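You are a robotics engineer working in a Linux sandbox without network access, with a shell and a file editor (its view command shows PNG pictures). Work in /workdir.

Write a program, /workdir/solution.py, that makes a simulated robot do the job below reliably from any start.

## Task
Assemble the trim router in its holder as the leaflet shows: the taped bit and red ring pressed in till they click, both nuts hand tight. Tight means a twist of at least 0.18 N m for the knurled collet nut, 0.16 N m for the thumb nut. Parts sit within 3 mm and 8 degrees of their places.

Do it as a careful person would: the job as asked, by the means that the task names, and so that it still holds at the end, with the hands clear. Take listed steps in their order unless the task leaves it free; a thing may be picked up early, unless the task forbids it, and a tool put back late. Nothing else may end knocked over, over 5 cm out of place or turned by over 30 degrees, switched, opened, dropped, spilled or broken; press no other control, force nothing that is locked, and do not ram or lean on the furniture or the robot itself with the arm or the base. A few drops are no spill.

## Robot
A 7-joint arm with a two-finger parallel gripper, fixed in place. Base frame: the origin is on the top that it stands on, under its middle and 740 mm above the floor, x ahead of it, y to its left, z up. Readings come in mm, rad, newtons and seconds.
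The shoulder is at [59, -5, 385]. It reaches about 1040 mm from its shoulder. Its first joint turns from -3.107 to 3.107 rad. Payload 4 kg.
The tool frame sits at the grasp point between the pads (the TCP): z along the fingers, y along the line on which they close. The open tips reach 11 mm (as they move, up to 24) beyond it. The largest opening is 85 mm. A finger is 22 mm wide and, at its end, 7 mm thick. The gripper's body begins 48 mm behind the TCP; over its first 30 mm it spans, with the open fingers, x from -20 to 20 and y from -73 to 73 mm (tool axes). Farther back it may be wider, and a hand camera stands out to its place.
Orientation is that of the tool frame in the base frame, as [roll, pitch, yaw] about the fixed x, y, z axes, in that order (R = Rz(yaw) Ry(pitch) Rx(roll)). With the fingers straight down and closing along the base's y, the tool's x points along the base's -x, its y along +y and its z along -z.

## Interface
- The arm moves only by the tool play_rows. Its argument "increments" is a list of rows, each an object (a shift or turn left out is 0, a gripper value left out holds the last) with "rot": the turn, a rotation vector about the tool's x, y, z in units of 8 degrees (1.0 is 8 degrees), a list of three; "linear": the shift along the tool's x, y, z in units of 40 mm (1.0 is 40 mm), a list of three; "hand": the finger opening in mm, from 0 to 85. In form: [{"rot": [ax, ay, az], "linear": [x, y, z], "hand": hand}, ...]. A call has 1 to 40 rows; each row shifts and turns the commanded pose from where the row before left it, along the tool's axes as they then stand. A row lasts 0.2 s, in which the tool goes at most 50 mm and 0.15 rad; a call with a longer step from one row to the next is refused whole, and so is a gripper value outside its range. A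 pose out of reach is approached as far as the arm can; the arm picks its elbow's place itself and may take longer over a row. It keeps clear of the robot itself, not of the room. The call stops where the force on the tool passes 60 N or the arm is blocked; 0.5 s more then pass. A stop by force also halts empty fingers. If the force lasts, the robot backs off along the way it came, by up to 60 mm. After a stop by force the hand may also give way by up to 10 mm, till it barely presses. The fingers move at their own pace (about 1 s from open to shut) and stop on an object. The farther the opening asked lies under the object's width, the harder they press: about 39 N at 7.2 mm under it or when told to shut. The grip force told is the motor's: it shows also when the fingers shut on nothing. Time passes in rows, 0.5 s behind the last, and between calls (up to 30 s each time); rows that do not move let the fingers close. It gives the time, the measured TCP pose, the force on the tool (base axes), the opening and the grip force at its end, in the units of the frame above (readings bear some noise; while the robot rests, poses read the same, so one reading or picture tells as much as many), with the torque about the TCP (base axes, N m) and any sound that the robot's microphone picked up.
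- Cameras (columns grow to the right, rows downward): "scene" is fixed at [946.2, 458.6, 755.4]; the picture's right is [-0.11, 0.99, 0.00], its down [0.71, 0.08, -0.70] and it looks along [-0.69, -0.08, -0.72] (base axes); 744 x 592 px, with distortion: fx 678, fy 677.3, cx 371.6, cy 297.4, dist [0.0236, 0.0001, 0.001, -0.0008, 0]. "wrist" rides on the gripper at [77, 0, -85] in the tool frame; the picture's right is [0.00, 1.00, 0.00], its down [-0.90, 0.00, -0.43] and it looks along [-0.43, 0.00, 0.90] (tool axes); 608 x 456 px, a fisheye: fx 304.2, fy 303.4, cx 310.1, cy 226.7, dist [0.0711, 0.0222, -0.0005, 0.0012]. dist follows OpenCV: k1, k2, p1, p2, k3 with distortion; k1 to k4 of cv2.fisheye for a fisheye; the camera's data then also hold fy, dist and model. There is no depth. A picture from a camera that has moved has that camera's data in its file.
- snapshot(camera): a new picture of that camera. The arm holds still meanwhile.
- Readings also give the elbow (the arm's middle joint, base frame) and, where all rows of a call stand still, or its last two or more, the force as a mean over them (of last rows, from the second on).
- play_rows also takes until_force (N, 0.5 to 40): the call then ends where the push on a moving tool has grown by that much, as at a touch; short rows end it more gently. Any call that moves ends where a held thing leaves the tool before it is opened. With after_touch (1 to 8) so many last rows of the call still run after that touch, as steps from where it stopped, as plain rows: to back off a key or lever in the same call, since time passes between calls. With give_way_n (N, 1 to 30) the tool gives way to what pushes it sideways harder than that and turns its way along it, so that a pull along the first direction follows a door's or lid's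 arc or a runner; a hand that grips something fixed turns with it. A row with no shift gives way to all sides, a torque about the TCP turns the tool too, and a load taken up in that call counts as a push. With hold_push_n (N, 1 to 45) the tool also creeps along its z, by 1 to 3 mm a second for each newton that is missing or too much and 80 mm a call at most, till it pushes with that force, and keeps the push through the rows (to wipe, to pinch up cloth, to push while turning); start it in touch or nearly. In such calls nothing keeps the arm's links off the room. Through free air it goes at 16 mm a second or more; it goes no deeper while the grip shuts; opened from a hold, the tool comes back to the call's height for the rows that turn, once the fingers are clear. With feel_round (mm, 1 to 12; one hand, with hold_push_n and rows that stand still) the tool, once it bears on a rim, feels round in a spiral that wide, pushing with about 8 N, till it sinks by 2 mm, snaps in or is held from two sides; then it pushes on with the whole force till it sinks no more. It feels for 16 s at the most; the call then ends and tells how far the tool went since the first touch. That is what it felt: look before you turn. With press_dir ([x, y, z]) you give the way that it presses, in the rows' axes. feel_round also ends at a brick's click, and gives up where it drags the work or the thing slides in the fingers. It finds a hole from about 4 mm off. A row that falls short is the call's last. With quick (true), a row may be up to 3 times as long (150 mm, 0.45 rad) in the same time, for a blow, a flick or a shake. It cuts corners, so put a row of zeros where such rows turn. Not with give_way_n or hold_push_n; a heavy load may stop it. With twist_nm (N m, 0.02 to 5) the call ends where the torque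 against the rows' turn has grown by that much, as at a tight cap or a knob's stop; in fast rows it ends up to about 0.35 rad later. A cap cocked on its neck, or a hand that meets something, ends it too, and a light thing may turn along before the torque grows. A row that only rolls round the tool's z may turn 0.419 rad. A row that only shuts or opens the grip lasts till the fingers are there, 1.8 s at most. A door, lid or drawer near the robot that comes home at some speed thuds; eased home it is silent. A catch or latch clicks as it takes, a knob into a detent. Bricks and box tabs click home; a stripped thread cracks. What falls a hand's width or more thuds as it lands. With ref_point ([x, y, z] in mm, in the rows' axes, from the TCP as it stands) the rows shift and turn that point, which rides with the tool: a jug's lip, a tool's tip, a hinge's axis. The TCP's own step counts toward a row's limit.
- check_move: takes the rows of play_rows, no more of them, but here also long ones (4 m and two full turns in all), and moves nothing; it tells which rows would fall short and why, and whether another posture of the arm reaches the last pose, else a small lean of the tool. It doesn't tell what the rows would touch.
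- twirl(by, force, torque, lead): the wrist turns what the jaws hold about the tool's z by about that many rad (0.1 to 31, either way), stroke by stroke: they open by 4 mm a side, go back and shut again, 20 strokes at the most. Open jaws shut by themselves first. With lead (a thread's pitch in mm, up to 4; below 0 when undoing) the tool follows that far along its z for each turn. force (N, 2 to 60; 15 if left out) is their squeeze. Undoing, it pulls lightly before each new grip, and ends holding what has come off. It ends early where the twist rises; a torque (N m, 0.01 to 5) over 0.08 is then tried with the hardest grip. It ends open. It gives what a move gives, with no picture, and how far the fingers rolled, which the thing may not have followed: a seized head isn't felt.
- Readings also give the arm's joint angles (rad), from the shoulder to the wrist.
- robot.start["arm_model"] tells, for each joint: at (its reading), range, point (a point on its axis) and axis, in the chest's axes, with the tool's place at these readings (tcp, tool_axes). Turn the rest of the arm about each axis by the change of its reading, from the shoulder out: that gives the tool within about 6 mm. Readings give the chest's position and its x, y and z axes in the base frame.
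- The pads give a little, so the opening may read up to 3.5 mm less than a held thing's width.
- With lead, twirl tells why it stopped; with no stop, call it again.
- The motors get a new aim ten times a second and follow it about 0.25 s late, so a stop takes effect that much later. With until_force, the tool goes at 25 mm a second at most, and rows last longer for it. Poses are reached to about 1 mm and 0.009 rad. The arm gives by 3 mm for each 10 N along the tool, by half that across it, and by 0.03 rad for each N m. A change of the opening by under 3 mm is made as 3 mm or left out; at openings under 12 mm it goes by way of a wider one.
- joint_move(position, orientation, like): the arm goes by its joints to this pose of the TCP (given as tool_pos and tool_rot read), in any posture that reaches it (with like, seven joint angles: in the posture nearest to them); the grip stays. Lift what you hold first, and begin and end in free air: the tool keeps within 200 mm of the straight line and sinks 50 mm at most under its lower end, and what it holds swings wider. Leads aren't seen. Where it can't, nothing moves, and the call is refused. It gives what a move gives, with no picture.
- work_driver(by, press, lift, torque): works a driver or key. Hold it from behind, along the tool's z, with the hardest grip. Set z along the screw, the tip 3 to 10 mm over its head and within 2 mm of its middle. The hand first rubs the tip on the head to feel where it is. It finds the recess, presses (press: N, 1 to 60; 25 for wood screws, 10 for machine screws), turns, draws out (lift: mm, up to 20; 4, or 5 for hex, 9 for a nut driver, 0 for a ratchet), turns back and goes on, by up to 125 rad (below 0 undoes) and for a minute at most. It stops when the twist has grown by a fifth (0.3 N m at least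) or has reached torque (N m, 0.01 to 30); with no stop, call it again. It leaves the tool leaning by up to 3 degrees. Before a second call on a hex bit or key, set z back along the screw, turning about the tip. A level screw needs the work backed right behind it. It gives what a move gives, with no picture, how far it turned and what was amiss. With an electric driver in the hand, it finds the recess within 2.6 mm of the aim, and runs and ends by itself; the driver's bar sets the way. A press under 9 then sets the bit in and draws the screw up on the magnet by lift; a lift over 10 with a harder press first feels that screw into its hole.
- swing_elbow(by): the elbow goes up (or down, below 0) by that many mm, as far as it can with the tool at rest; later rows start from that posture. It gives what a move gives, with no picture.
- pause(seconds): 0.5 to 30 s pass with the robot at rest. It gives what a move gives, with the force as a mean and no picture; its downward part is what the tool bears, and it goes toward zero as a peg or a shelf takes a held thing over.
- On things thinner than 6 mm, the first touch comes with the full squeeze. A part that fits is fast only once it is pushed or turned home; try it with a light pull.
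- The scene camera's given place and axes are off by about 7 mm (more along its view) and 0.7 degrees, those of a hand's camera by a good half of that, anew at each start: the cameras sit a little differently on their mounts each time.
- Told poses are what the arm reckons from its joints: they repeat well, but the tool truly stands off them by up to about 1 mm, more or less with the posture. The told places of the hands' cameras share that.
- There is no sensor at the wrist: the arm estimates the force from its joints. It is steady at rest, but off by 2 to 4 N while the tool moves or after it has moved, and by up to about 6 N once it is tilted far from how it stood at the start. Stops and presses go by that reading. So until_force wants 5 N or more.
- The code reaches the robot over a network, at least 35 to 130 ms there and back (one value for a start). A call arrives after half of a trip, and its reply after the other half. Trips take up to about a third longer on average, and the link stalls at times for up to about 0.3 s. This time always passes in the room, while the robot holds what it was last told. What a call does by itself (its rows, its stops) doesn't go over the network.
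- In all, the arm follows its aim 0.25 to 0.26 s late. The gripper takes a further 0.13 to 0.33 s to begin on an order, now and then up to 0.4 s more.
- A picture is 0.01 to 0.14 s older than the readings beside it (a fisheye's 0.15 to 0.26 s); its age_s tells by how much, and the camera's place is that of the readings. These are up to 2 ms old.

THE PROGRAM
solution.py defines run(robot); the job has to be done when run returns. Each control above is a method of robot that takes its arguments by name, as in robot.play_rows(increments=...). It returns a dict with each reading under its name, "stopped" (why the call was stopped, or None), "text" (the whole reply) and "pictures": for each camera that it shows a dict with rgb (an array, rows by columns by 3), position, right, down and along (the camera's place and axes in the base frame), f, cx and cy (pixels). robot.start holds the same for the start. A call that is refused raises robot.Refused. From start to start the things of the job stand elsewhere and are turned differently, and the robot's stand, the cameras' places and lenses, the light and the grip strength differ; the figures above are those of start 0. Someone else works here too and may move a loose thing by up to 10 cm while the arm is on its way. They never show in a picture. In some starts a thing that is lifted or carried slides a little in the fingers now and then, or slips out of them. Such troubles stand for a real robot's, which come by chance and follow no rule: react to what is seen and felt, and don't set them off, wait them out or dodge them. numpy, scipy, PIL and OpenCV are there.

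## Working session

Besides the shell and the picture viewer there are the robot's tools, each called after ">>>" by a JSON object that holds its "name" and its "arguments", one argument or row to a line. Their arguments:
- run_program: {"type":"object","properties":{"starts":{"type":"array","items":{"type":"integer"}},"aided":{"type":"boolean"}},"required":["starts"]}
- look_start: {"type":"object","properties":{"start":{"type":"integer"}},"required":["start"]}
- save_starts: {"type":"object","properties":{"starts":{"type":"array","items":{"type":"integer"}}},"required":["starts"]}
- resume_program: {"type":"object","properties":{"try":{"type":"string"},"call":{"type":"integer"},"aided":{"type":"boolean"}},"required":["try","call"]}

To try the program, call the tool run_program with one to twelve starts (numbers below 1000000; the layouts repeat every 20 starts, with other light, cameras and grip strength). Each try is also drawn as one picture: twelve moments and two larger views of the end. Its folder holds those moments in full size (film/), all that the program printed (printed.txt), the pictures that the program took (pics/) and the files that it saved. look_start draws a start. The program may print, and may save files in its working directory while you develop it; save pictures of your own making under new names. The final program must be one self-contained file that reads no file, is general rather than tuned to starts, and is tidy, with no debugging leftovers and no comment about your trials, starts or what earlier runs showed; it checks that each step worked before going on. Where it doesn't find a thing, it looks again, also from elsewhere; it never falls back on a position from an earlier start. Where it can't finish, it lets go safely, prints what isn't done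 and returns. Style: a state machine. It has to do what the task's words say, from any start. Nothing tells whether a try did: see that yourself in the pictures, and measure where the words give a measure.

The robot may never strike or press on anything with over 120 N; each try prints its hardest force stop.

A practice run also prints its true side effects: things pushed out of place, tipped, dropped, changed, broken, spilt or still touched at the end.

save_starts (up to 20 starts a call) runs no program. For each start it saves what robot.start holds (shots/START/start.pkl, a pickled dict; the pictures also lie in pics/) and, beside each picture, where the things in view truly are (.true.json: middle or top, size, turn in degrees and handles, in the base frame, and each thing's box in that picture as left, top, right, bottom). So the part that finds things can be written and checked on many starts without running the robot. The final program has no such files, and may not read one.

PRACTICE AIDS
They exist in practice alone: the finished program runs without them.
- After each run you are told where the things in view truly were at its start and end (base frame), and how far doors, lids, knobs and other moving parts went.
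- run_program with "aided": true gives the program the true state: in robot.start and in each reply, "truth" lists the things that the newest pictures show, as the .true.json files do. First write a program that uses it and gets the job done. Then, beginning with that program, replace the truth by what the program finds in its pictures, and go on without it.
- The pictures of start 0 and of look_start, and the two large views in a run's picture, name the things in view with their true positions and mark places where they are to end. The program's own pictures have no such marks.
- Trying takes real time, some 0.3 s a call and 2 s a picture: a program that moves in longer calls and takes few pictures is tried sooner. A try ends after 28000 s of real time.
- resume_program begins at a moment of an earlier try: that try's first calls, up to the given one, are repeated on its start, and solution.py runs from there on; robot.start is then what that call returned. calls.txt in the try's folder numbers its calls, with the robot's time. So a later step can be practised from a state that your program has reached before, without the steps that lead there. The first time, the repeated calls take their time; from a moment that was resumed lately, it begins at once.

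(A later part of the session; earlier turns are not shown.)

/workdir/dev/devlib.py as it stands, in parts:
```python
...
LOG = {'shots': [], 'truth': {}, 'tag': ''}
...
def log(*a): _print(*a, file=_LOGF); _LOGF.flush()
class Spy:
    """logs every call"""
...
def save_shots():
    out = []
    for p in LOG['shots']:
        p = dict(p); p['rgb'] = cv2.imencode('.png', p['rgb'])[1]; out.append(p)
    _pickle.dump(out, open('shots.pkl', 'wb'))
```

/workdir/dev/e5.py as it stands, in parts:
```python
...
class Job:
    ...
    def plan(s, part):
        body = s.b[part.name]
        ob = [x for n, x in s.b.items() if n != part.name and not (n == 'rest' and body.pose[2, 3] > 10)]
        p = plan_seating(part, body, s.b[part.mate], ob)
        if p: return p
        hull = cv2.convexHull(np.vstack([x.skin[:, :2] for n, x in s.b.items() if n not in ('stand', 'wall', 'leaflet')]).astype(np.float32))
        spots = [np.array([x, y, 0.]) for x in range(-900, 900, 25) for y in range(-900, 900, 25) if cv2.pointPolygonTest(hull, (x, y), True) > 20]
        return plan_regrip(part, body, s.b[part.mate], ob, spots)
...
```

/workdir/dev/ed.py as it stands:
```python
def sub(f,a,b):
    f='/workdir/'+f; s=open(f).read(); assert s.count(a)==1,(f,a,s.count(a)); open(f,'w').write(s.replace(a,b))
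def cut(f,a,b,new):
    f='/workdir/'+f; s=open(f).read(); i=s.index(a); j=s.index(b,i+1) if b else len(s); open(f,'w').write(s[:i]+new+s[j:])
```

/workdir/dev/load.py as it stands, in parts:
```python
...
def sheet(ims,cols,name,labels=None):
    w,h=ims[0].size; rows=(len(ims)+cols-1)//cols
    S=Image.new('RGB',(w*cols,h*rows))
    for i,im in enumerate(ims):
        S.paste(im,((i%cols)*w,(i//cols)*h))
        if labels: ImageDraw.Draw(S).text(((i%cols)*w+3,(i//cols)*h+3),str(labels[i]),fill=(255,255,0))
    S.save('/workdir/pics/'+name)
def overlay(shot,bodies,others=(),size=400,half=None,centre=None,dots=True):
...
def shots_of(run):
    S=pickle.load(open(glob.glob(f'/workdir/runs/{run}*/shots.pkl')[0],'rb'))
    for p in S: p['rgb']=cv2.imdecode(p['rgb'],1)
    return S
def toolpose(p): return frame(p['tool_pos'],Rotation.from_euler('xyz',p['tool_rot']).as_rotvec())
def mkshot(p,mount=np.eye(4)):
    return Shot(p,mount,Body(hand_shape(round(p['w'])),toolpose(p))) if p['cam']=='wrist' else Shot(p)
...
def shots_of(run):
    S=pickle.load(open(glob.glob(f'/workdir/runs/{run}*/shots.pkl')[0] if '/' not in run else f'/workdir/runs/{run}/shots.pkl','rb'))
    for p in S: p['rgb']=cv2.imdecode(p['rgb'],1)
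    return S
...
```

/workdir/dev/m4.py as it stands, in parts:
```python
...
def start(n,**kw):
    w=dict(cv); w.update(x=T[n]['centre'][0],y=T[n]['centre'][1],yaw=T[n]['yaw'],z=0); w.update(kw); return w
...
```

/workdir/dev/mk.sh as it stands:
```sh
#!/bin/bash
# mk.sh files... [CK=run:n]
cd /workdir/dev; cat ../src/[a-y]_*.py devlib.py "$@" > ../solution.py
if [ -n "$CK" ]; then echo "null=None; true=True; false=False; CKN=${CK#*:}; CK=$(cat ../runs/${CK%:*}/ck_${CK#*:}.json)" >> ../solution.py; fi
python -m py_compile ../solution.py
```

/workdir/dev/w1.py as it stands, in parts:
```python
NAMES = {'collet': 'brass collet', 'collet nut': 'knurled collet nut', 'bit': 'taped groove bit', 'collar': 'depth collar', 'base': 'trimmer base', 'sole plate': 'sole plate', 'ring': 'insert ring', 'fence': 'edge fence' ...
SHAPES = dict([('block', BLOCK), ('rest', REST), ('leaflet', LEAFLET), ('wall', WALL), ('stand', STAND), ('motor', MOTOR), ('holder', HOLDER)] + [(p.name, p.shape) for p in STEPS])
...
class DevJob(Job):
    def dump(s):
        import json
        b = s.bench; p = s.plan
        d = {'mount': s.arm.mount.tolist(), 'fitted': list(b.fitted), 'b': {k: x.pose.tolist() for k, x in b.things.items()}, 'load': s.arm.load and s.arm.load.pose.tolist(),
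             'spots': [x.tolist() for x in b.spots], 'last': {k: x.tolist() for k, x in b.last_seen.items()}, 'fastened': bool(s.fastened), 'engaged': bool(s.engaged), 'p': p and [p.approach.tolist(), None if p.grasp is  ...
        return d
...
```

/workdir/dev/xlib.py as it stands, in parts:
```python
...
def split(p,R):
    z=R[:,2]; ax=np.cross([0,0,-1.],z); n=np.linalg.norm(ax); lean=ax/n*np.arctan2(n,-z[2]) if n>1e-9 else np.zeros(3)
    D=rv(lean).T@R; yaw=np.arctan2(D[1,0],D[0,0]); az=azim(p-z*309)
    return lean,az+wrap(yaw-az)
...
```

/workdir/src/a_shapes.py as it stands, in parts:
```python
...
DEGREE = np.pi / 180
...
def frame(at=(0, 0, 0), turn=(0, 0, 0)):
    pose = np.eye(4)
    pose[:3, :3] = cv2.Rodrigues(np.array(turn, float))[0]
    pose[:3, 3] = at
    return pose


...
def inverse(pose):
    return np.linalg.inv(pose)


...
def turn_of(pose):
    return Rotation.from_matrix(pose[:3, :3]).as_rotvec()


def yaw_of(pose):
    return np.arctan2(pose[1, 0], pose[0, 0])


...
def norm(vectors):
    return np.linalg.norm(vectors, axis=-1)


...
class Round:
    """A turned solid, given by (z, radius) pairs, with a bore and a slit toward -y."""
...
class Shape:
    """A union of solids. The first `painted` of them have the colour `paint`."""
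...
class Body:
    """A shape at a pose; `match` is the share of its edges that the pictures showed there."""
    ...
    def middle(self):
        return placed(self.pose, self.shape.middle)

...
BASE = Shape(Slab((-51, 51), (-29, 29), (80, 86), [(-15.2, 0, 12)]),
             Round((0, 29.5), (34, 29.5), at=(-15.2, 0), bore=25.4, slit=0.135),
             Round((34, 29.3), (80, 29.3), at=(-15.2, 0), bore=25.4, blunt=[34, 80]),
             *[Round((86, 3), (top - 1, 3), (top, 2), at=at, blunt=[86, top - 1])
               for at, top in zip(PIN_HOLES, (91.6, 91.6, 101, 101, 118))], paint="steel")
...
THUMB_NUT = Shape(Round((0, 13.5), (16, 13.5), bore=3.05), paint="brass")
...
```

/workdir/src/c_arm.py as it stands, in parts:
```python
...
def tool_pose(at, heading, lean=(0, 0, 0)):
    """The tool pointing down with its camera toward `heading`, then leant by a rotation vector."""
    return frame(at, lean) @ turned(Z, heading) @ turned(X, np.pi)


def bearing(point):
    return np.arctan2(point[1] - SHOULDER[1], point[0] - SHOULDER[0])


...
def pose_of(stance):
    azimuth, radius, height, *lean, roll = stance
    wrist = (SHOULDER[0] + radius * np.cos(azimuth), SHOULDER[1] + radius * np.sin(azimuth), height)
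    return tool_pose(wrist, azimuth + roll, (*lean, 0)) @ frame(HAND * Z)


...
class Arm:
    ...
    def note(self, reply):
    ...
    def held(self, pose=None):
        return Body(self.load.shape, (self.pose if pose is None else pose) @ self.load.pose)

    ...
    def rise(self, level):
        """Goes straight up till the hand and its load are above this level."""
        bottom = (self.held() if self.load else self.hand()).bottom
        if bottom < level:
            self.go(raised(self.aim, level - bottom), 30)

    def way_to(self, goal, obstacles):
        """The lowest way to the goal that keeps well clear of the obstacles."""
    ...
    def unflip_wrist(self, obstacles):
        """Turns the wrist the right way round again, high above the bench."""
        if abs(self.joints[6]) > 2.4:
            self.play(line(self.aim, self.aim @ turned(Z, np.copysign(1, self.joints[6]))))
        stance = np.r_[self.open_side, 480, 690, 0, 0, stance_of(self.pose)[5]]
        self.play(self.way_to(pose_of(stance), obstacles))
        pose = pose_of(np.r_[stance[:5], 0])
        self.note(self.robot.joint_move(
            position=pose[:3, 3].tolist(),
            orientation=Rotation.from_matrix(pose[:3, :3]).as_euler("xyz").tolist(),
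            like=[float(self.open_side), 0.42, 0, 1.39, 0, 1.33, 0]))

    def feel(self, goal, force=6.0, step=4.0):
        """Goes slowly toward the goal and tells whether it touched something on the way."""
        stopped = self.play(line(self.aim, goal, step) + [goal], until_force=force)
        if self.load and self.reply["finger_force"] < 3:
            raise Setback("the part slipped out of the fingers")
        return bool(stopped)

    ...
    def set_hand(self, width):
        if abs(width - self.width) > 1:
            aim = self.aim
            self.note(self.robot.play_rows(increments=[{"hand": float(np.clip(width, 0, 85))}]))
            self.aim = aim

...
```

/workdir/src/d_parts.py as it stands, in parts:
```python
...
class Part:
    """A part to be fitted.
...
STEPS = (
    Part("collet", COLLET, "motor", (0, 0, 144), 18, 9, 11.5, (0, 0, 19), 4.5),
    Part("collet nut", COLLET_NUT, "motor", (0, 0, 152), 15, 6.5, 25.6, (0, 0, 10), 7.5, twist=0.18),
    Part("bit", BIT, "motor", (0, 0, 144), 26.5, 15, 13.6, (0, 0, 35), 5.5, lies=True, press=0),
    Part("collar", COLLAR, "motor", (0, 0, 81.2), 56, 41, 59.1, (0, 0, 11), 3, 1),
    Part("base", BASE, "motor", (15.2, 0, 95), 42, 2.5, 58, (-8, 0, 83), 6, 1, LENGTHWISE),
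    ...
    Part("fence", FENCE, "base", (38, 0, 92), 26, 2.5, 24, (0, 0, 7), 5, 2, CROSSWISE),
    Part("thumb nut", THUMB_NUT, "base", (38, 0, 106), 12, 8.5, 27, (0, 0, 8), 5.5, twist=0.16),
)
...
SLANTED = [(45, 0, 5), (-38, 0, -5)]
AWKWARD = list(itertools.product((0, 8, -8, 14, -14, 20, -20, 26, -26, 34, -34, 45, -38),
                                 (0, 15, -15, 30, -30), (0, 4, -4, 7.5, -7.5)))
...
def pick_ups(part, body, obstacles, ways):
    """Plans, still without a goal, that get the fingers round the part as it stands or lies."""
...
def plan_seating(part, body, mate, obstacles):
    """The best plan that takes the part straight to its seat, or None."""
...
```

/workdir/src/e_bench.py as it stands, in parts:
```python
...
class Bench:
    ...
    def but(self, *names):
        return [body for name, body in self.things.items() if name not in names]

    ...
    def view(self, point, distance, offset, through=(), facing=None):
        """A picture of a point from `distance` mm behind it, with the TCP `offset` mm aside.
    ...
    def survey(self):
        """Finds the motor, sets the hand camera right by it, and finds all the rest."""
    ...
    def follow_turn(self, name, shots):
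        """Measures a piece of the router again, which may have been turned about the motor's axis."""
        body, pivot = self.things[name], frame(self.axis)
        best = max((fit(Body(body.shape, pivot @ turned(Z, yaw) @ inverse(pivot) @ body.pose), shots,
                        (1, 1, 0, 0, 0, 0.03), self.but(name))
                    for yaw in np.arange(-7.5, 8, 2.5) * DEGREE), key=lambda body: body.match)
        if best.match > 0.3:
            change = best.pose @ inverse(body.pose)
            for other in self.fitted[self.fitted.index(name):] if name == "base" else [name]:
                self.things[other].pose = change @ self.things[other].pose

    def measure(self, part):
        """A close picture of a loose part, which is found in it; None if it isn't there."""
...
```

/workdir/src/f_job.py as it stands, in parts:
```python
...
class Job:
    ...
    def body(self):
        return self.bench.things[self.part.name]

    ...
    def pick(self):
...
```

```bash
cd /workdir; python - <<'P'
exec(open('/workdir/dev/ed.py').read())
f='src/c_arm.py'
cut(f,"        pose = pose_of(np.r_[stance[:5], 0])","    def feel(self",'''        for roll in (0, 0.5, -0.5, 1, -1, 1.5, -1.5, 2, -2):
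            pose = pose_of(np.r_[stance[:5], roll])
            with contextlib.suppress(self.robot.Refused):
                return self.note(self.robot.joint_move(
                    position=pose[:3, 3].tolist(),
                    orientation=Rotation.from_matrix(pose[:3, :3]).as_euler("xyz").tolist(),
                    like=[float(self.open_side), 0.42, 0, 1.39, 0, 1.33, roll]))
        return None

''')
sub('src/d_parts.py','Part("thumb nut", THUMB_NUT, "base", (38, 0, 106),','Part("thumb nut", THUMB_NUT, "fence", (0, 0, 14),')
sub('src/e_bench.py','''            for other in self.fitted[self.fitted.index(name):] if name == "base" else [name]:
''','''            for other in [name] if name == "motor" else self.fitted[self.fitted.index("base"):]:
''')
P
cat > dev/dr.py <<'P'

def run(robot):
    import traceback, json
    j = DevJob(Spy(robot)); arm, bench = j.arm, j.bench; rng = np.random.default_rng(int(sum(robot.start['tool_pos']) * 10) % 1000)
    drops = []
    try:
        j.survey()
        for part in STEPS:
          try:
            j.todo = [part]
            ob = bench.but(part.name, *["rest"] * bool(j.body.bottom > 10))
            j.close_up = bench.measure(part)
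            j.plan = next(pick_ups(part, j.body, ob, SLANTED if part.lies and plan_seating(part, j.body, bench.things['motor'], ob) else AWKWARD), None)
            if j.plan is None: continue
            j.plan.goal = j.body.pose
            j.pick()
            goal = tool_pose(bench.axis + Z * (190 + arm.pose[2, 3] - arm.held().bottom), yaw_of(arm.pose) + bearing(bench.axis) - bearing(arm.pose[:3, 3]))
            way = arm.way_to(goal, bench.but()); k = int(rng.integers(3, len(way) - 1))
            steps = [inverse(a) @ b for a, b in itertools.pairwise([arm.aim, *way[:k + 2]])]
            rows = [{"linear": (s[:3, 3].round(4) / 40).tolist(), "rot": (turn_of(s).round(7) / (8 * DEGREE)).tolist()} for s in steps][:38]
            rows[max(0, len(rows) - 3)]['hand'] = 85
            arm.note(j.robot.play_rows(increments=rows + [{}, {}])); at = arm.held(); arm.load = None
            arm.rise(250); n0 = len(LOG['shots']); LOG['tag'] = 'high ' + part.name; LOG['truth'].pop(NAMES[part.name], None)
            c = at.middle * (1, 1, 0)
            for roll, offset in ((-1.4, 20), (0, -60), (1.4, 20)): bench.view(c, 250, offset, bench.things, bearing(c) + roll)
            if NAMES[part.name] not in LOG['truth']: j.robot.snapshot(camera='scene')
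            t = LOG['truth'].get(NAMES[part.name]); log('DROP', part.name, f"h{at.bottom:.0f}", t and (f"d{norm((t['centre'] - at.middle)[:2]):.0f} z{t['centre'][2]} t{t['tilt']} ax{norm((t['centre'] - bench.axis)[:2]):.0f}"))
            if not t or t['centre'][2] < 0: continue
            c = np.array(t['centre']); r = part.shape.radius; known = {k: b.pose.tolist() for k, b in bench.things.items() if k in SHAPES and b.shape is SHAPES[k]}
            bench.things[part.name] = Body(Shape(Round((0, r * .8), (c[2] + min(r, c[2] + 5), r * .8))), frame(c * (1, 1, 0)))
            LOG['tag'] = 'close ' + part.name; n1 = len(LOG['shots'])
            for roll in (-1.3, 1.3, 0):
                with contextlib.suppress(NoWay): bench.view(c, 85 + 40 * (part.shape is BASE), -50, [part.name], bearing(c) + roll)
            drops.append(dict(name=part.name, high=[n0, n0 + 3], close=[n1, len(LOG['shots'])], truth=t, at=at.middle.tolist(), known=known, mount=arm.mount.tolist()))
          except Setback as e:
            log('FAIL', part.name, e); arm.load = None; arm.set_hand(min(85, arm.width + 15)); arm.rise(200)
    except Exception: log(traceback.format_exc())
    finally: save_shots(); json.dump(drops, open('drops.json', 'w'))
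P
cd dev; ./mk.sh w1.py dr.py
```

```text
(no output)
```

>>> {"name": "run_program", "arguments": {
  "starts": [4,7,8,10,16],
  "aided": true
}}

```text
start 4: the program ran to its end; ended at 458 s after 220 calls; force stops 0; side effects: trim nut on the floor; picture: runs/023_start4/film.png
truly, at the start (base frame, mm): brass collet middle [659.0, -93.0, 12.0], turned -77.0 degrees; depth collar middle [326.0, -51.0, 7.0], turned 152.0 degrees; trimmer base middle [653.0, 191.0, 59.0], turned 168.0 degrees; sole plate middle [583.0, -15.0, 19.0], turned -3.0 degrees; edge fence middle [795.0, 16.0, 7.0], turned -122.0 degrees; knurled collet nut middle [429.0, 6.0, 9.0], turned 150.0 degrees; taped groove bit middle [463.0, -65.0, 6.0], turned -109.0 degrees; insert ring middle [672.0, -20.0, 19.0], turned -3.0 degrees; thumb nut middle [683.0, 326.0, 8.0], turned 160.0 degrees; leaflet middle [291.0, 343.0, 133.0], turned 11.0 degrees; trimmer motor middle [520.0, 135.0, 84.0], turned 0.0 degrees; shank block middle [330.0, 25.0, 9.0], turned 0.0 degrees
truly, at the end (base frame, mm): brass collet middle [655.0, -92.0, 12.0], turned -99.0 degrees; depth collar middle [416.0, 7.0, 7.0], turned 102.0 degrees; trimmer base middle [472.0, 157.0, 180.0], turned -132.0 degrees; sole plate middle [498.0, -27.0, 12.0], turned 53.0 degrees; edge fence middle [659.0, 123.0, 7.0], turned 29.0 degrees; taped groove bit middle [498.0, 38.0, 6.0], turned 174.0 degrees; insert ring middle [633.0, 34.0, 3.0], turned -1.0 degrees; thumb nut middle [629.0, 261.0, 8.0], turned 163.0 degrees; trimmer motor middle [520.0, 135.0, 84.0], turned 0.0 degrees; ribbed rest middle [612.0, -17.0, 8.0], turned -3.0 degrees; leaflet middle [291.0, 343.0, 133.0], turned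 11.0 degrees

start 7: the program ran to its end; ended at 401 s after 217 calls; force stops 0; side effects: trim fence was dropped, not set down; trim thumb was dropped, not set down; trim base was dropped, not set down; picture: runs/023_start7/film.png
truly, at the start (base frame, mm): brass collet middle [289.0, -598.0, 12.0], turned 7.0 degrees; depth collar middle [277.0, -448.0, 7.0], turned 140.0 degrees; trimmer base middle [240.0, -242.0, 59.0], turned -138.0 degrees; sole plate middle [495.0, -555.0, 19.0], turned -36.0 degrees; edge fence middle [632.0, -425.0, 7.0], turned 100.0 degrees; knurled collet nut middle [486.0, -423.0, 9.0], turned -91.0 degrees; taped groove bit middle [168.0, -424.0, 6.0], turned -70.0 degrees; insert ring middle [568.0, -608.0, 19.0], turned -36.0 degrees; thumb nut middle [458.0, -672.0, 8.0], turned 94.0 degrees; trimmer motor middle [357.0, -378.0, 84.0], turned -45.0 degrees; shank block middle [145.0, -322.0, 9.0], turned -45.0 degrees; leaflet middle [325.0, -13.0, 133.0], turned -43.0 degrees
truly, at the end (base frame, mm): brass collet middle [289.0, -597.0, 12.0], turned 27.0 degrees; depth collar middle [233.0, -474.0, 7.0], turned 94.0 degrees; trimmer base middle [143.0, -141.0, 29.0], turned -133.0 degrees; sole plate middle [446.0, -479.0, 12.0], turned -23.0 degrees; edge fence middle [505.0, -416.0, 7.0], turned 115.0 degrees; knurled collet nut middle [513.0, -374.0, 9.0], turned 1.0 degrees; taped groove bit middle [549.0, -560.0, 6.0], turned 66.0 degrees; insert ring middle [605.0, -632.0, 3.0], turned -58.0 degrees; thumb nut middle [227.0, -547.0, 8.0], turned -12.0 degrees; trimmer motor middle [357.0, -378.0, 84.0], turned -45.0 degrees; shank block middle [145.0, -322.0, 9.0], turned -45.0 degrees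; ribbed rest middle [520.0, -573.0, 8.0], turned -36.0 degrees

start 8: the program ran to its end; ended at 485 s after 224 calls; force stops 0; side effects: none; picture: runs/023_start8/film.png
truly, at the start (base frame, mm): brass collet middle [146.0, -233.0, 12.0], turned -139.0 degrees; depth collar middle [-104.0, -355.0, 7.0], turned 100.0 degrees; trimmer base middle [203.0, -516.0, 59.0], turned 42.0 degrees; sole plate middle [-24.0, -585.0, 19.0], turned -91.0 degrees; edge fence middle [89.0, -661.0, 7.0], turned -141.0 degrees; knurled collet nut middle [26.0, -264.0, 9.0], turned 70.0 degrees; taped groove bit middle [50.0, -480.0, 6.0], turned -84.0 degrees; insert ring middle [-26.0, -675.0, 19.0], turned -91.0 degrees; thumb nut middle [108.0, -548.0, 8.0], turned 123.0 degrees; trimmer motor middle [85.0, -370.0, 84.0], turned -90.0 degrees; ribbed rest middle [-24.0, -615.0, 8.0], turned -91.0 degrees; leaflet middle [294.0, -184.0, 133.0], turned -93.0 degrees; shank block middle [-25.0, -180.0, 9.0], turned -90.0 degrees
truly, at the end (base frame, mm): brass collet middle [166.0, -244.0, 12.0], turned -152.0 degrees; depth collar middle [-101.0, -349.0, 7.0], turned 102.0 degrees; trimmer base middle [81.0, -326.0, 181.0], turned 27.0 degrees; sole plate middle [-15.0, -504.0, 3.0], turned -68.0 degrees; edge fence middle [99.0, -553.0, 7.0], turned -55.0 degrees; knurled collet nut middle [183.0, -211.0, 13.0], turned -6.0 degrees; taped groove bit middle [85.0, -616.0, 6.0], turned 37.0 degrees; insert ring middle [-25.0, -677.0, 19.0], turned -79.0 degrees; thumb nut middle [134.0, -601.0, 8.0], turned 146.0 degrees; trimmer motor middle [85.0, -370.0, 84.0], turned -90.0 degrees; ribbed rest middle [-43.0, -622.0, 8.0], turned -78.0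 degrees; leaflet middle [294.0, -184.0, 133.0], turned -93.0 degrees; shank block middle [-25.0, -180.0, 9.0], turned -90.0 degrees

start 10: the program ran to its end; ended at 540 s after 241 calls; force stops 0; side effects: trim thumb was dropped, not set down; trim fence was dropped, not set down; trim base was dropped, not set down; picture: runs/023_start10/film.png
truly, at the start (base frame, mm): brass collet middle [242.0, -261.0, 12.0], turned 177.0 degrees; depth collar middle [242.0, -225.0, 7.0], turned 167.0 degrees; trimmer base middle [608.0, -201.0, 59.0], turned -147.0 degrees; sole plate middle [449.0, -404.0, 19.0], turned -54.0 degrees; edge fence middle [470.0, -577.0, 7.0], turned -178.0 degrees; knurled collet nut middle [531.0, -336.0, 9.0], turned -49.0 degrees; taped groove bit middle [105.0, -321.0, 6.0], turned -161.0 degrees; insert ring middle [502.0, -477.0, 19.0], turned -54.0 degrees; thumb nut middle [198.0, -337.0, 8.0], turned 164.0 degrees; trimmer motor middle [357.0, -308.0, 84.0], turned -45.0 degrees; leaflet middle [344.0, 0.0, 133.0], turned -44.0 degrees; ribbed rest middle [467.0, -428.0, 8.0], turned -54.0 degrees
truly, at the end (base frame, mm): brass collet middle [259.0, -243.0, 6.0], turned -137.0 degrees; depth collar middle [304.0, -155.0, 7.0], turned -109.0 degrees; trimmer base middle [558.0, -123.0, 30.0], turned 69.0 degrees; sole plate middle [482.0, -384.0, 13.0], turned -57.0 degrees; edge fence middle [459.0, -579.0, 7.0], turned 144.0 degrees; knurled collet nut middle [357.0, -307.0, 164.0], turned -52.0 degrees; taped groove bit middle [-2.0, -210.0, 6.0], turned -155.0 degrees; insert ring middle [402.0, -363.0, 7.0], turned -70.0 degrees; thumb nut middle [194.0, -372.0, 8.0], turned 130.0 degrees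; shank block middle [145.0, -251.0, 9.0], turned -45.0 degrees; trimmer motor middle [357.0, -307.0, 84.0], turned -45.0 degrees; ribbed rest middle [467.0, -428.0, 8.0], turned -54.0 degrees; leaflet middle [344.0, 0.0, 133.0], turned -44.0 degrees

start 16: the program ran to its end; ended at 450 s after 204 calls; force stops 0; side effects: none; picture: runs/023_start16/film.png
truly, at the start (base frame, mm): brass collet middle [298.0, -417.0, 12.0], turned -54.0 degrees; depth collar middle [212.0, -391.0, 7.0], turned -149.0 degrees; trimmer base middle [444.0, -336.0, 59.0], turned -142.0 degrees; sole plate middle [304.0, -516.0, 19.0], turned -49.0 degrees; edge fence middle [610.0, -412.0, 7.0], turned -54.0 degrees; knurled collet nut middle [222.0, -111.0, 9.0], turned -73.0 degrees; taped groove bit middle [197.0, -202.0, 6.0], turned -88.0 degrees; insert ring middle [363.0, -584.0, 19.0], turned -49.0 degrees; thumb nut middle [135.0, -350.0, 8.0], turned 166.0 degrees; leaflet middle [352.0, 40.0, 133.0], turned -45.0 degrees; trimmer motor middle [322.0, -272.0, 84.0], turned -45.0 degrees
truly, at the end (base frame, mm): brass collet middle [298.0, -437.0, 6.0], turned 0.0 degrees; depth collar middle [322.0, -272.0, 133.0], turned -126.0 degrees; trimmer base middle [350.0, -422.0, 29.0], turned 108.0 degrees; sole plate middle [304.0, -516.0, 19.0], turned -49.0 degrees; edge fence middle [413.0, -323.0, 7.0], turned -45.0 degrees; knurled collet nut middle [282.0, -214.0, 9.0], turned 150.0 degrees; taped groove bit middle [62.0, -185.0, 6.0], turned -48.0 degrees; insert ring middle [404.0, -575.0, 3.0], turned -31.0 degrees; thumb nut middle [204.0, -318.0, 8.0], turned 161.0 degrees; shank block middle [111.0, -217.0, 9.0], turned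 -44.0 degrees; trimmer motor middle [321.0, -272.0, 84.0], turned -45.0 degrees; ribbed rest middle [323.0, -539.0, 8.0], turned -49.0 degrees
```

```bash
cd /workdir; for f in runs/023*/log.txt; do echo $f; grep -E "^(DROP|FAIL|Trace|[A-Za-z]*Error)" $f | cut -c1-90 | sed 's/DROP //' | tr '\n' ';'; echo; done
```

```text
runs/023_start10/log.txt
collet h191 d106 z12.0 t132 ax109;collet nut h189 d0 z164.0 t0 ax0;bit h309 d154 z6.0 t84 ax372;collar h212 d112 z7.0 t0 ax162;base h203 d250 z30.0 t92 ax273;sole plate h220 d57 z13.0 t21 ax146;ring h216 d34 z7.0 t16 ax71;fence h215 d72 z7.0 t0 ax290;thumb nut h189 d175 z8.0 t0 ax175;
runs/023_start16/log.txt
collet h160 d59 z12.0 t0 ax144;collet nut h170 d40 z9.0 t180 ax70;bit h189 d280 z6.0 t84 ax273;collar h190 d2 z133.0 t10 ax2;base h178 d115 z29.0 t90 ax153;ring h175 d178 z3.0 t0 ax314;fence h181 d36 z7.0 t0 ax105;FAIL thumb nut it has moved;
runs/023_start4/log.txt
collet h154 d70 z12.0 t0 ax264;collet nut h159 d969 z-731.0 t180 ax1100;bit h179 d61 z6.0 t84 ax109;collar h185 d128 z7.0 t180 ax165;base h190 d24 z186.0 t28 ax18;sole plate h190 d163 z12.0 t10 ax163;ring h131 d63 z3.0 t0 ax152;fence h297 d141 z7.0 t0 ax140;FAIL thumb nut it has moved;
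runs/023_start7/log.txt
collet h155 d69 z12.0 t0 ax229;collet nut h189 None;bit h198 None;collar h190 None;base h162 None;sole plate h180 None;ring h143 None;fence h180 d87 z7.0 t0 ax153;thumb nut h154 d190 z8.0 t180 ax213;
runs/023_start8/log.txt
collet h161 d60 z12.0 t0 ax151;collet nut h190 d187 z13.0 t90 ax187;bit h190 d155 z6.0 t84 ax166;collar h159 d31 z7.0 t0 ax187;base h189 d41 z181.0 t38 ax44;sole plate h155 d37 z25.0 t23 ax95;ring h239 d4 z19.0 t0 ax321;fence h273 d184 z7.0 t0 ax183;
```

```bash
cd /workdir/dev; cat > d1.py <<'P'
exec(open('load.py').read())
def drops():
    for d in sorted(glob.glob('/workdir/runs/*/drops.json')):
        run=d.split('/')[-2]; S=shots_of(run+'/.')
        for x in json.load(open(d)):
            m=np.array(x['mount']); x['run']=run
            x['H']=[mkshot(p,m) for p in S[x['high'][0]:x['high'][1]]]; x['C']=[mkshot(p,m) for p in S[x['close'][0]:x['close'][1]]]
            x['K']={k:Body(SHAPES[k],np.array(p)) for k,p in x['known'].items()}; x['c']=np.array(x['truth']['centre'])
            yield x
if __name__=='__main__':
    ims=[];lab=[]
    for x in drops():
        t=x['truth']['tilt']; n=x['name']
        if (t>5 and n!='bit') and x['C']:
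            for s in x['C'][:2 if n in('base','collet') and len(ims)<12 else 1]:
                ims.append(overlay(s,[Body(SHAPES[n],frame(x['c']))],size=220,centre=x['c'],half=SHAPES[n].radius*1.25,dots=False)); lab.append(f"{x['run'][4:]} {n} t{t}")
    sheet(ims[:24],6,'v.png',lab)
P
python d1.py
```

```text
(no output)
```

View /workdir/pics/v.png

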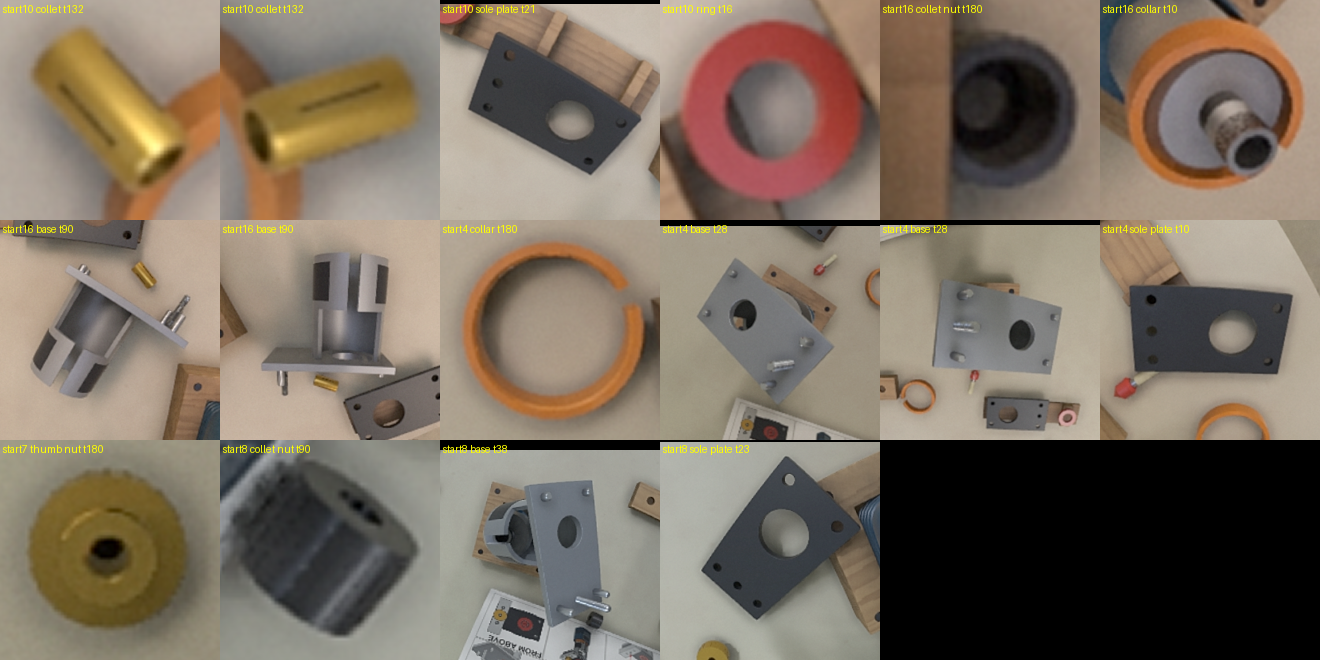

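```bash
cd /workdir/dev; cat > d2.py <<'P'
exec(open('d1.py').read().split("if __name__")[0])
ims=[];lab=[]
for x in drops():
    n=x['name']; t=x['truth']['tilt']
    if (n=='thumb nut' and t>90) or (n=='collet' and t>5):
        for s in x['C']: ims.append(overlay(s,[Body(SHAPES[n],frame(x['c']))],size=220,centre=x['c'],half=17,dots=False)); lab.append(f"{n} t{t}")
for run,name,k in (('020_start0','thumb nut',1),('020_start2','thumb nut',1),('020_start0','collet',1),('020_start2','collet',1),('020_start0','bit',3),('020_start9','bit',5)):
    for p in [p for p in shots_of(run+'/.') if p.get('part')==name][-k:]:
        sh=mkshot(p,p['mount']); b=Body(SHAPES[name],toolpose(p)@p['after']); ims.append(overlay(sh,[b],size=220,half=b.shape.radius*1.1,dots=name!='collet')); lab.append(run[4:]+name)
sheet(ims[:18],6,'v.png',lab)
P
python d2.py
```

```text
(no output)
```

View /workdir/pics/v.png

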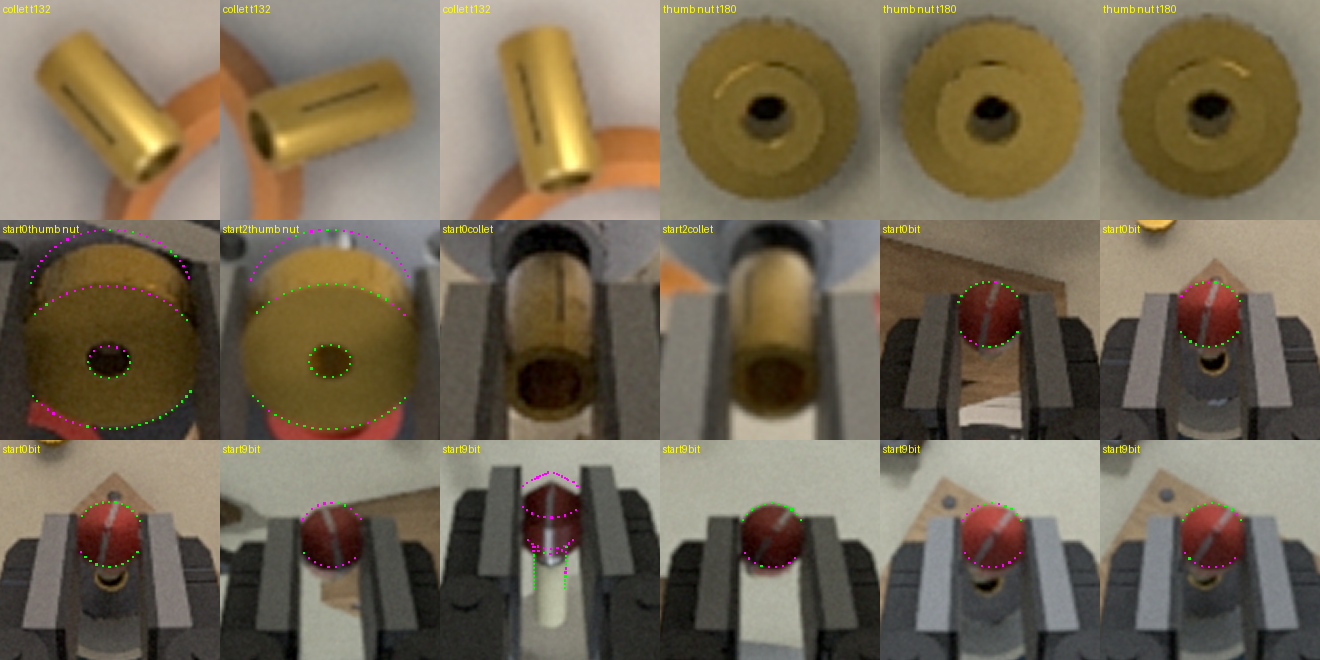

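```bash
cd /workdir; ls; ls dev; wc -l src/*; cat src/a_shapes.py
```

```text
__pycache__
dev
kin.py
pics
runs
shots
solution.py
src
start0
tab.py
D.pkl
T8.pkl
bitpics.pkl
c1.py
cam.py
cv8.pkl
d1.py
d2.py
devlib.py
dr.py
e1.py
e2.py
e3.py
e4.py
e5.py
ed.py
g1.py
h1.py
lg.sh
load.py
m1.py
m2.py
m3.py
m4.py
m5.py
meas.py
mk.sh
p1.py
p2.py
prep.py
q1.py
q2.py
q3.py
q4.py
q5.py
q6.py
q7.py
q8.py
q9.py
sm.sh
t1.py
t2.py
v.pkl
v1.py
v2.py
v3.py
w1.py
wb.pkl
x1.py
x2.py
x3.py
x4.py
x5.py
xlib.py
  276 src/a_shapes.py
  434 src/b_seeing.py
  220 src/c_arm.py
  243 src/d_parts.py
  205 src/e_bench.py
  312 src/f_job.py
 1690 total
"""Assembles the trim router in its holder, in the order of the leaflet.

The program knows the shapes of the parts and finds them by fitting their edges to
the pictures of the hand camera. A state machine takes each part through the same
round: find, pick up, carry, seat, fasten, inspect. Lengths are in mm, angles in rad,
poses are 4 x 4 matrices in the base frame unless said otherwise.
"""
import contextlib
import enum
import functools
import itertools
from dataclasses import dataclass, replace

import cv2
import numpy as np
from scipy.spatial.transform import Rotation

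X, Y, Z = np.eye(3)
DEGREE = np.pi / 180


# ------------------------------------------------------------------------ poses

def frame(at=(0, 0, 0), turn=(0, 0, 0)):
    pose = np.eye(4)
    pose[:3, :3] = cv2.Rodrigues(np.array(turn, float))[0]
    pose[:3, 3] = at
    return pose


def turned(axis, angle):
    return frame(turn=np.multiply(axis, angle))


def raised(pose, height):
    return frame(Z * height) @ pose


def inverse(pose):
    return np.linalg.inv(pose)


def placed(pose, points):
    return np.asarray(points, float) @ pose[:3, :3].T + pose[:3, 3]


def turn_of(pose):
    return Rotation.from_matrix(pose[:3, :3]).as_rotvec()


def yaw_of(pose):
    return np.arctan2(pose[1, 0], pose[0, 0])


def tilt_of(pose):
    return np.arccos(np.clip(pose[2, 2], -1, 1))


def wrapped(angle):
    return (angle + np.pi) % (2 * np.pi) - np.pi


def norm(vectors):
    return np.linalg.norm(vectors, axis=-1)


# ----------------------------------------------------------------------- shapes

def line_edge(start, end, step):
    start, end = np.asarray(start, float), np.asarray(end, float)
    length = norm(end - start)
    count = max(2, int(length / step))
    share = (np.arange(count)[:, None] + 1) / (count + 1)
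    return start + share * (end - start), np.tile((end - start) / length, (count, 1))


def circle_edge(x, y, z, radius, step):
    angle = np.linspace(0, 2 * np.pi, max(10, int(2 * np.pi * radius / step)), endpoint=False)
    cos, sin, one = np.cos(angle), np.sin(angle), np.ones(len(angle))
    return np.c_[x + radius * cos, y + radius * sin, z * one], np.c_[-sin, cos, 0 * one]


class Round:
    """A turned solid, given by (z, radius) pairs, with a bore and a slit toward -y."""

    def __init__(self, *outline, at=(0, 0), bore=0.0, slit=0.0, blunt=()):
        self.z, self.radius = np.array(outline, float).T
        self.at, self.bore, self.slit, self.blunt = np.array(at, float), bore, slit, blunt

    def distance(self, points):
        """About how far points lie outside; below zero inside."""
        x, y, z = points[..., 0] - self.at[0], points[..., 1] - self.at[1], points[..., 2]
        radius = np.hypot(x, y)
        outside = np.maximum(radius - np.interp(z, self.z, self.radius),
                             np.maximum(self.z[0] - z, z - self.z[-1]))
        if self.bore:
            outside = np.maximum(outside, self.bore - radius)
        if self.slit:
            outside = np.maximum(outside, -y * self.slit - np.abs(x))
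        return outside

    def edges(self, eye, step):
        rims = [(z, r) for z, r in zip(self.z, self.radius) if r and z not in self.blunt]
        rims += [(z, self.bore) for z in self.z[[0, -1]] if self.bore]
        found = [circle_edge(*self.at, z, r, step) for z, r in rims]
        away = eye[:2] - self.at
        for i in range(len(self.z) - 1):
            z, r = self.z[i:i + 2], self.radius[i:i + 2]
            cos = (r[0] + (r[1] - r[0]) / (z[1] - z[0]) * (eye[2] - z[0])) / max(norm(away), 1e-6)
            if abs(cos) < 1 and z[1] - z[0] > 2.5:
                for angle in np.arctan2(away[1], away[0]) + np.array([-1, 1]) * np.arccos(cos):
                    ends = np.c_[self.at + np.outer(r, [np.cos(angle), np.sin(angle)]), z]
                    found.append(line_edge(*ends, step))
        if self.slit:
            solid = [np.abs(p[:, 0] - self.at[0]) > (self.at[1] - p[:, 1]) * self.slit
                     for p, _ in found]
            found = [(p[keep], t[keep]) for (p, t), keep in zip(found, solid)]
            for side in (-self.slit, self.slit):
                corners = [np.r_[self.at + r * np.array([side, -1]) / np.hypot(side, 1), z]
                           for r, z in ((self.bore, self.z[0]), (self.bore, self.z[-1]),
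                                        (self.radius[-1], self.z[-1]), (self.radius[0], self.z[0]))]
                found += [line_edge(corners[i - 1], corners[i], step / 2) for i in range(4)]
        return found

    def skin(self, step):
        levels = np.linspace(self.z[0], self.z[-1], 2 + int((self.z[-1] - self.z[0]) / step))
        rings = [(z, np.interp(z, self.z, self.radius)) for z in levels]
        rings += [(z, (r + self.bore) / 2) for z, r in zip(self.z[[0, -1]], self.radius[[0, -1]])]
        return np.vstack([circle_edge(*self.at, z, r, step)[0] for z, r in rings])


class Slab:
    """A box, given by its ranges along x, y and z, with (x, y, radius) holes along z."""

    def __init__(self, x, y, z, holes=(), sharp=True):
        self.low, self.high = np.sort(np.array([x, y, z], float)).T
        self.holes, self.sharp = holes, sharp

    def distance(self, points):
        outside = np.maximum(self.low - points, points - self.high).max(axis=-1)
        for x, y, radius in self.holes:
            outside = np.maximum(outside, radius - np.hypot(points[..., 0] - x, points[..., 1] - y))
        return outside

    def edges(self, eye, step):
        if not self.sharp:
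            return []
        corners = np.array(list(itertools.product(*zip(self.low, self.high))))
        found = [line_edge(corners[i], corners[i + bit], step)
                 for i in range(8) for bit in (1, 2, 4) if not i & bit]
        face = self.high[2] if eye[2] > self.high[2] else self.low[2]
        return found + [circle_edge(x, y, face, radius, step * 0.7) for x, y, radius in self.holes]

    def skin(self, step):
        lines = [np.linspace(a, b, 2 + int((b - a) / step)) for a, b in zip(self.low, self.high)]
        grid = np.stack(np.meshgrid(*lines), axis=-1).reshape(-1, 3)
        return grid[((grid == self.low) | (grid == self.high)).any(axis=1)]


class Shape:
    """A union of solids. The first `painted` of them have the colour `paint`."""

    def __init__(self, *solids, paint=None, painted=1, step=9):
        self.solids, self.paint, self.painted = solids, paint, painted
        self.skin = np.vstack([solid.skin(step) for solid in solids])
        self.middle = (self.skin.min(axis=0) + self.skin.max(axis=0)) / 2
        self.radius = norm(self.skin - self.middle).max()

    def coat(self):
        """The painted solids alone."""
        return Shape(*self.solids[:self.painted], step=4)

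    def distance(self, points):
        return np.min([solid.distance(points) for solid in self.solids], axis=0)

    def edges(self, eye, step):
        """Points and tangents of the edges and outlines that an eye at this place may see."""
        found = [edge for solid in self.solids for edge in solid.edges(eye, step)]
        return np.vstack([points for points, _ in found]), np.vstack([way for _, way in found])


@dataclass(eq=False)
class Body:
    """A shape at a pose; `match` is the share of its edges that the pictures showed there."""
    shape: Shape
    pose: np.ndarray
    match: float = 0.0

    @property
    def middle(self):
        return placed(self.pose, self.shape.middle)

    @property
    def skin(self):
        return placed(self.pose, self.shape.skin)

    @property
    def top(self):
        return self.skin[:, 2].max()

    @property
    def bottom(self):
        return self.skin[:, 2].min()

    def distance(self, points):
        return self.shape.distance(placed(inverse(self.pose), points))

    def gap(self, others, floor=0.0):
        """The least distance to the other bodies and to a floor, told up to 30 mm."""
        skin = self.skin
        least = min(30.0, skin[:, 2].min() - floor)
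        for other in others:
            near = norm(skin - other.middle) < other.shape.radius + least
            if near.any():
                least = min(least, other.distance(skin[near]).min(),
                            self.distance(other.skin).min())
        return least


def tip_reach(width):
    """How far the finger tips stand beyond the TCP at this opening."""
    return np.sqrt(57.5 ** 2 - (width / 2 - 5.5) ** 2) - 32.8


@functools.lru_cache(maxsize=None)
def hand_shape(width):
    """The gripper with its cameras and the wrist, in the tool frame."""
    tip, half = tip_reach(width), width / 2
    solids = [Slab((-20, 20), (-40, 40), (-92, -48)), Round((-310, 45), (-88, 45)),
              Slab((45, 108), (-18, 18), (-125, -84)), Slab((-62, -40), (-22, 22), (-126, -86)),
              Slab((40, 82), (-47, 47), (-178, -138))]
    for side in (-1, 1):
        solids += [Slab((-11, 11), side * (half + np.array([0, 7.5])), (tip - 38, tip)),
                   Slab((-9, 9), side * (half + np.array([5, 13])), (tip - 38, tip - 12)),
                   Slab((-19, 19), side * (half + np.array([0, 20])), (tip - 55, tip - 34)),
                   Slab((-20, 20), side * np.array([max(half - 8, 0), max(half + 32, 65)]),
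                        (-92, tip - 42 if half > 30 else tip - 52))]
    return Shape(*solids)


PIN_HOLES = ((-42, 19), (-42, -19), (38, 20), (38, -20), (38, 0))

HOLDER = Shape(Slab((-55, 55), (-55, 55), (0, 35),
                    [(x, y, 3.75) for x in (-44, 44) for y in (-44, 44)]), paint="wood")
MOTOR = Shape(Slab((-30, 30), (-30, 30), (6, 81), sharp=False),
              Round((81.2, 25), (132, 25), (137, 22), blunt=[132]),
              Round((137.1, 8.5), (162, 8.5), bore=6.25),
              Slab((-2.5, 2.5), (-28, -24.8), (81.2, 126.2)), paint="blue")
RIB = Shape(MOTOR.solids[3])
COLLET = Shape(Round((0, 5.75), (23.3, 5.75), bore=4.05), paint="brass")
COLLET_NUT = Shape(Round((0, 12.8), (15, 12.8), bore=8.8, blunt=[15]),
                   Round((15, 12.8), (18.3, 12.8), bore=4.6, blunt=[15]), paint="black", painted=2)
BIT = Shape(Round((29, 5.6), (31, 6.8), (39.3, 6.8), (46, 0), blunt=[31]),
            Round((0, 2.7), (1.5, 3.75), (25.5, 3.75), blunt=[1.5]),
            Round((25.5, 3.2), (29, 3.2), blunt=[25.5, 29]), paint="red")
COLLAR = Shape(Round((0, 29.55), (13.8, 29.55), bore=25.4, slit=0.135), paint="orange")
BASE = Shape(Slab((-51, 51), (-29, 29), (80, 86), [(-15.2, 0, 12)]),
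             Round((0, 29.5), (34, 29.5), at=(-15.2, 0), bore=25.4, slit=0.135),
             Round((34, 29.3), (80, 29.3), at=(-15.2, 0), bore=25.4, blunt=[34, 80]),
             *[Round((86, 3), (top - 1, 3), (top, 2), at=at, blunt=[86, top - 1])
               for at, top in zip(PIN_HOLES, (91.6, 91.6, 101, 101, 118))], paint="steel")
PLATE = Shape(Slab((-51, 51), (-29, 29), (0, 6),
                   [(-15.1, 0, 16.1)] + [(x, y, 3.5) for x, y in PIN_HOLES]), paint="black")
RING = Shape(Round((0, 15.5), (6, 15.5), bore=8.9), paint="red")
FENCE = Shape(Slab((-12, 12), (-45, 45), (0, 14), [(0, y, 3.5) for y in (-20, 0, 20)]),
              paint="steel")
THUMB_NUT = Shape(Round((0, 13.5), (16, 13.5), bore=3.05), paint="brass")
BLOCK = Shape(Slab((-50, 50), (-20, 20), (0, 18), [(-25, 0, 4.4), (25, 0, 6.3)]), paint="wood")
STAND = Shape(Slab((-120, 120), (-150, 230), (0, 105)), Round((0, 50), (450, 50), at=(60, 0)),
              Round((0, 40), (900, 40), at=(-70, 178)), step=40)
REST = Shape(Slab((-85, 85), (-20, 20), (0, 16)), paint="wood")
LEAFLET_SLOPE = 0.572
LEAFLET = Shape(*[Slab((-212, 212), (LEAFLET_SLOPE * z - 2, 195), (z, z + 15))
                  for z in range(0, 265, 15)], step=40)
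WALL = Shape(Slab((-900, 500), (0, 100), (0, 900)), step=200)
```

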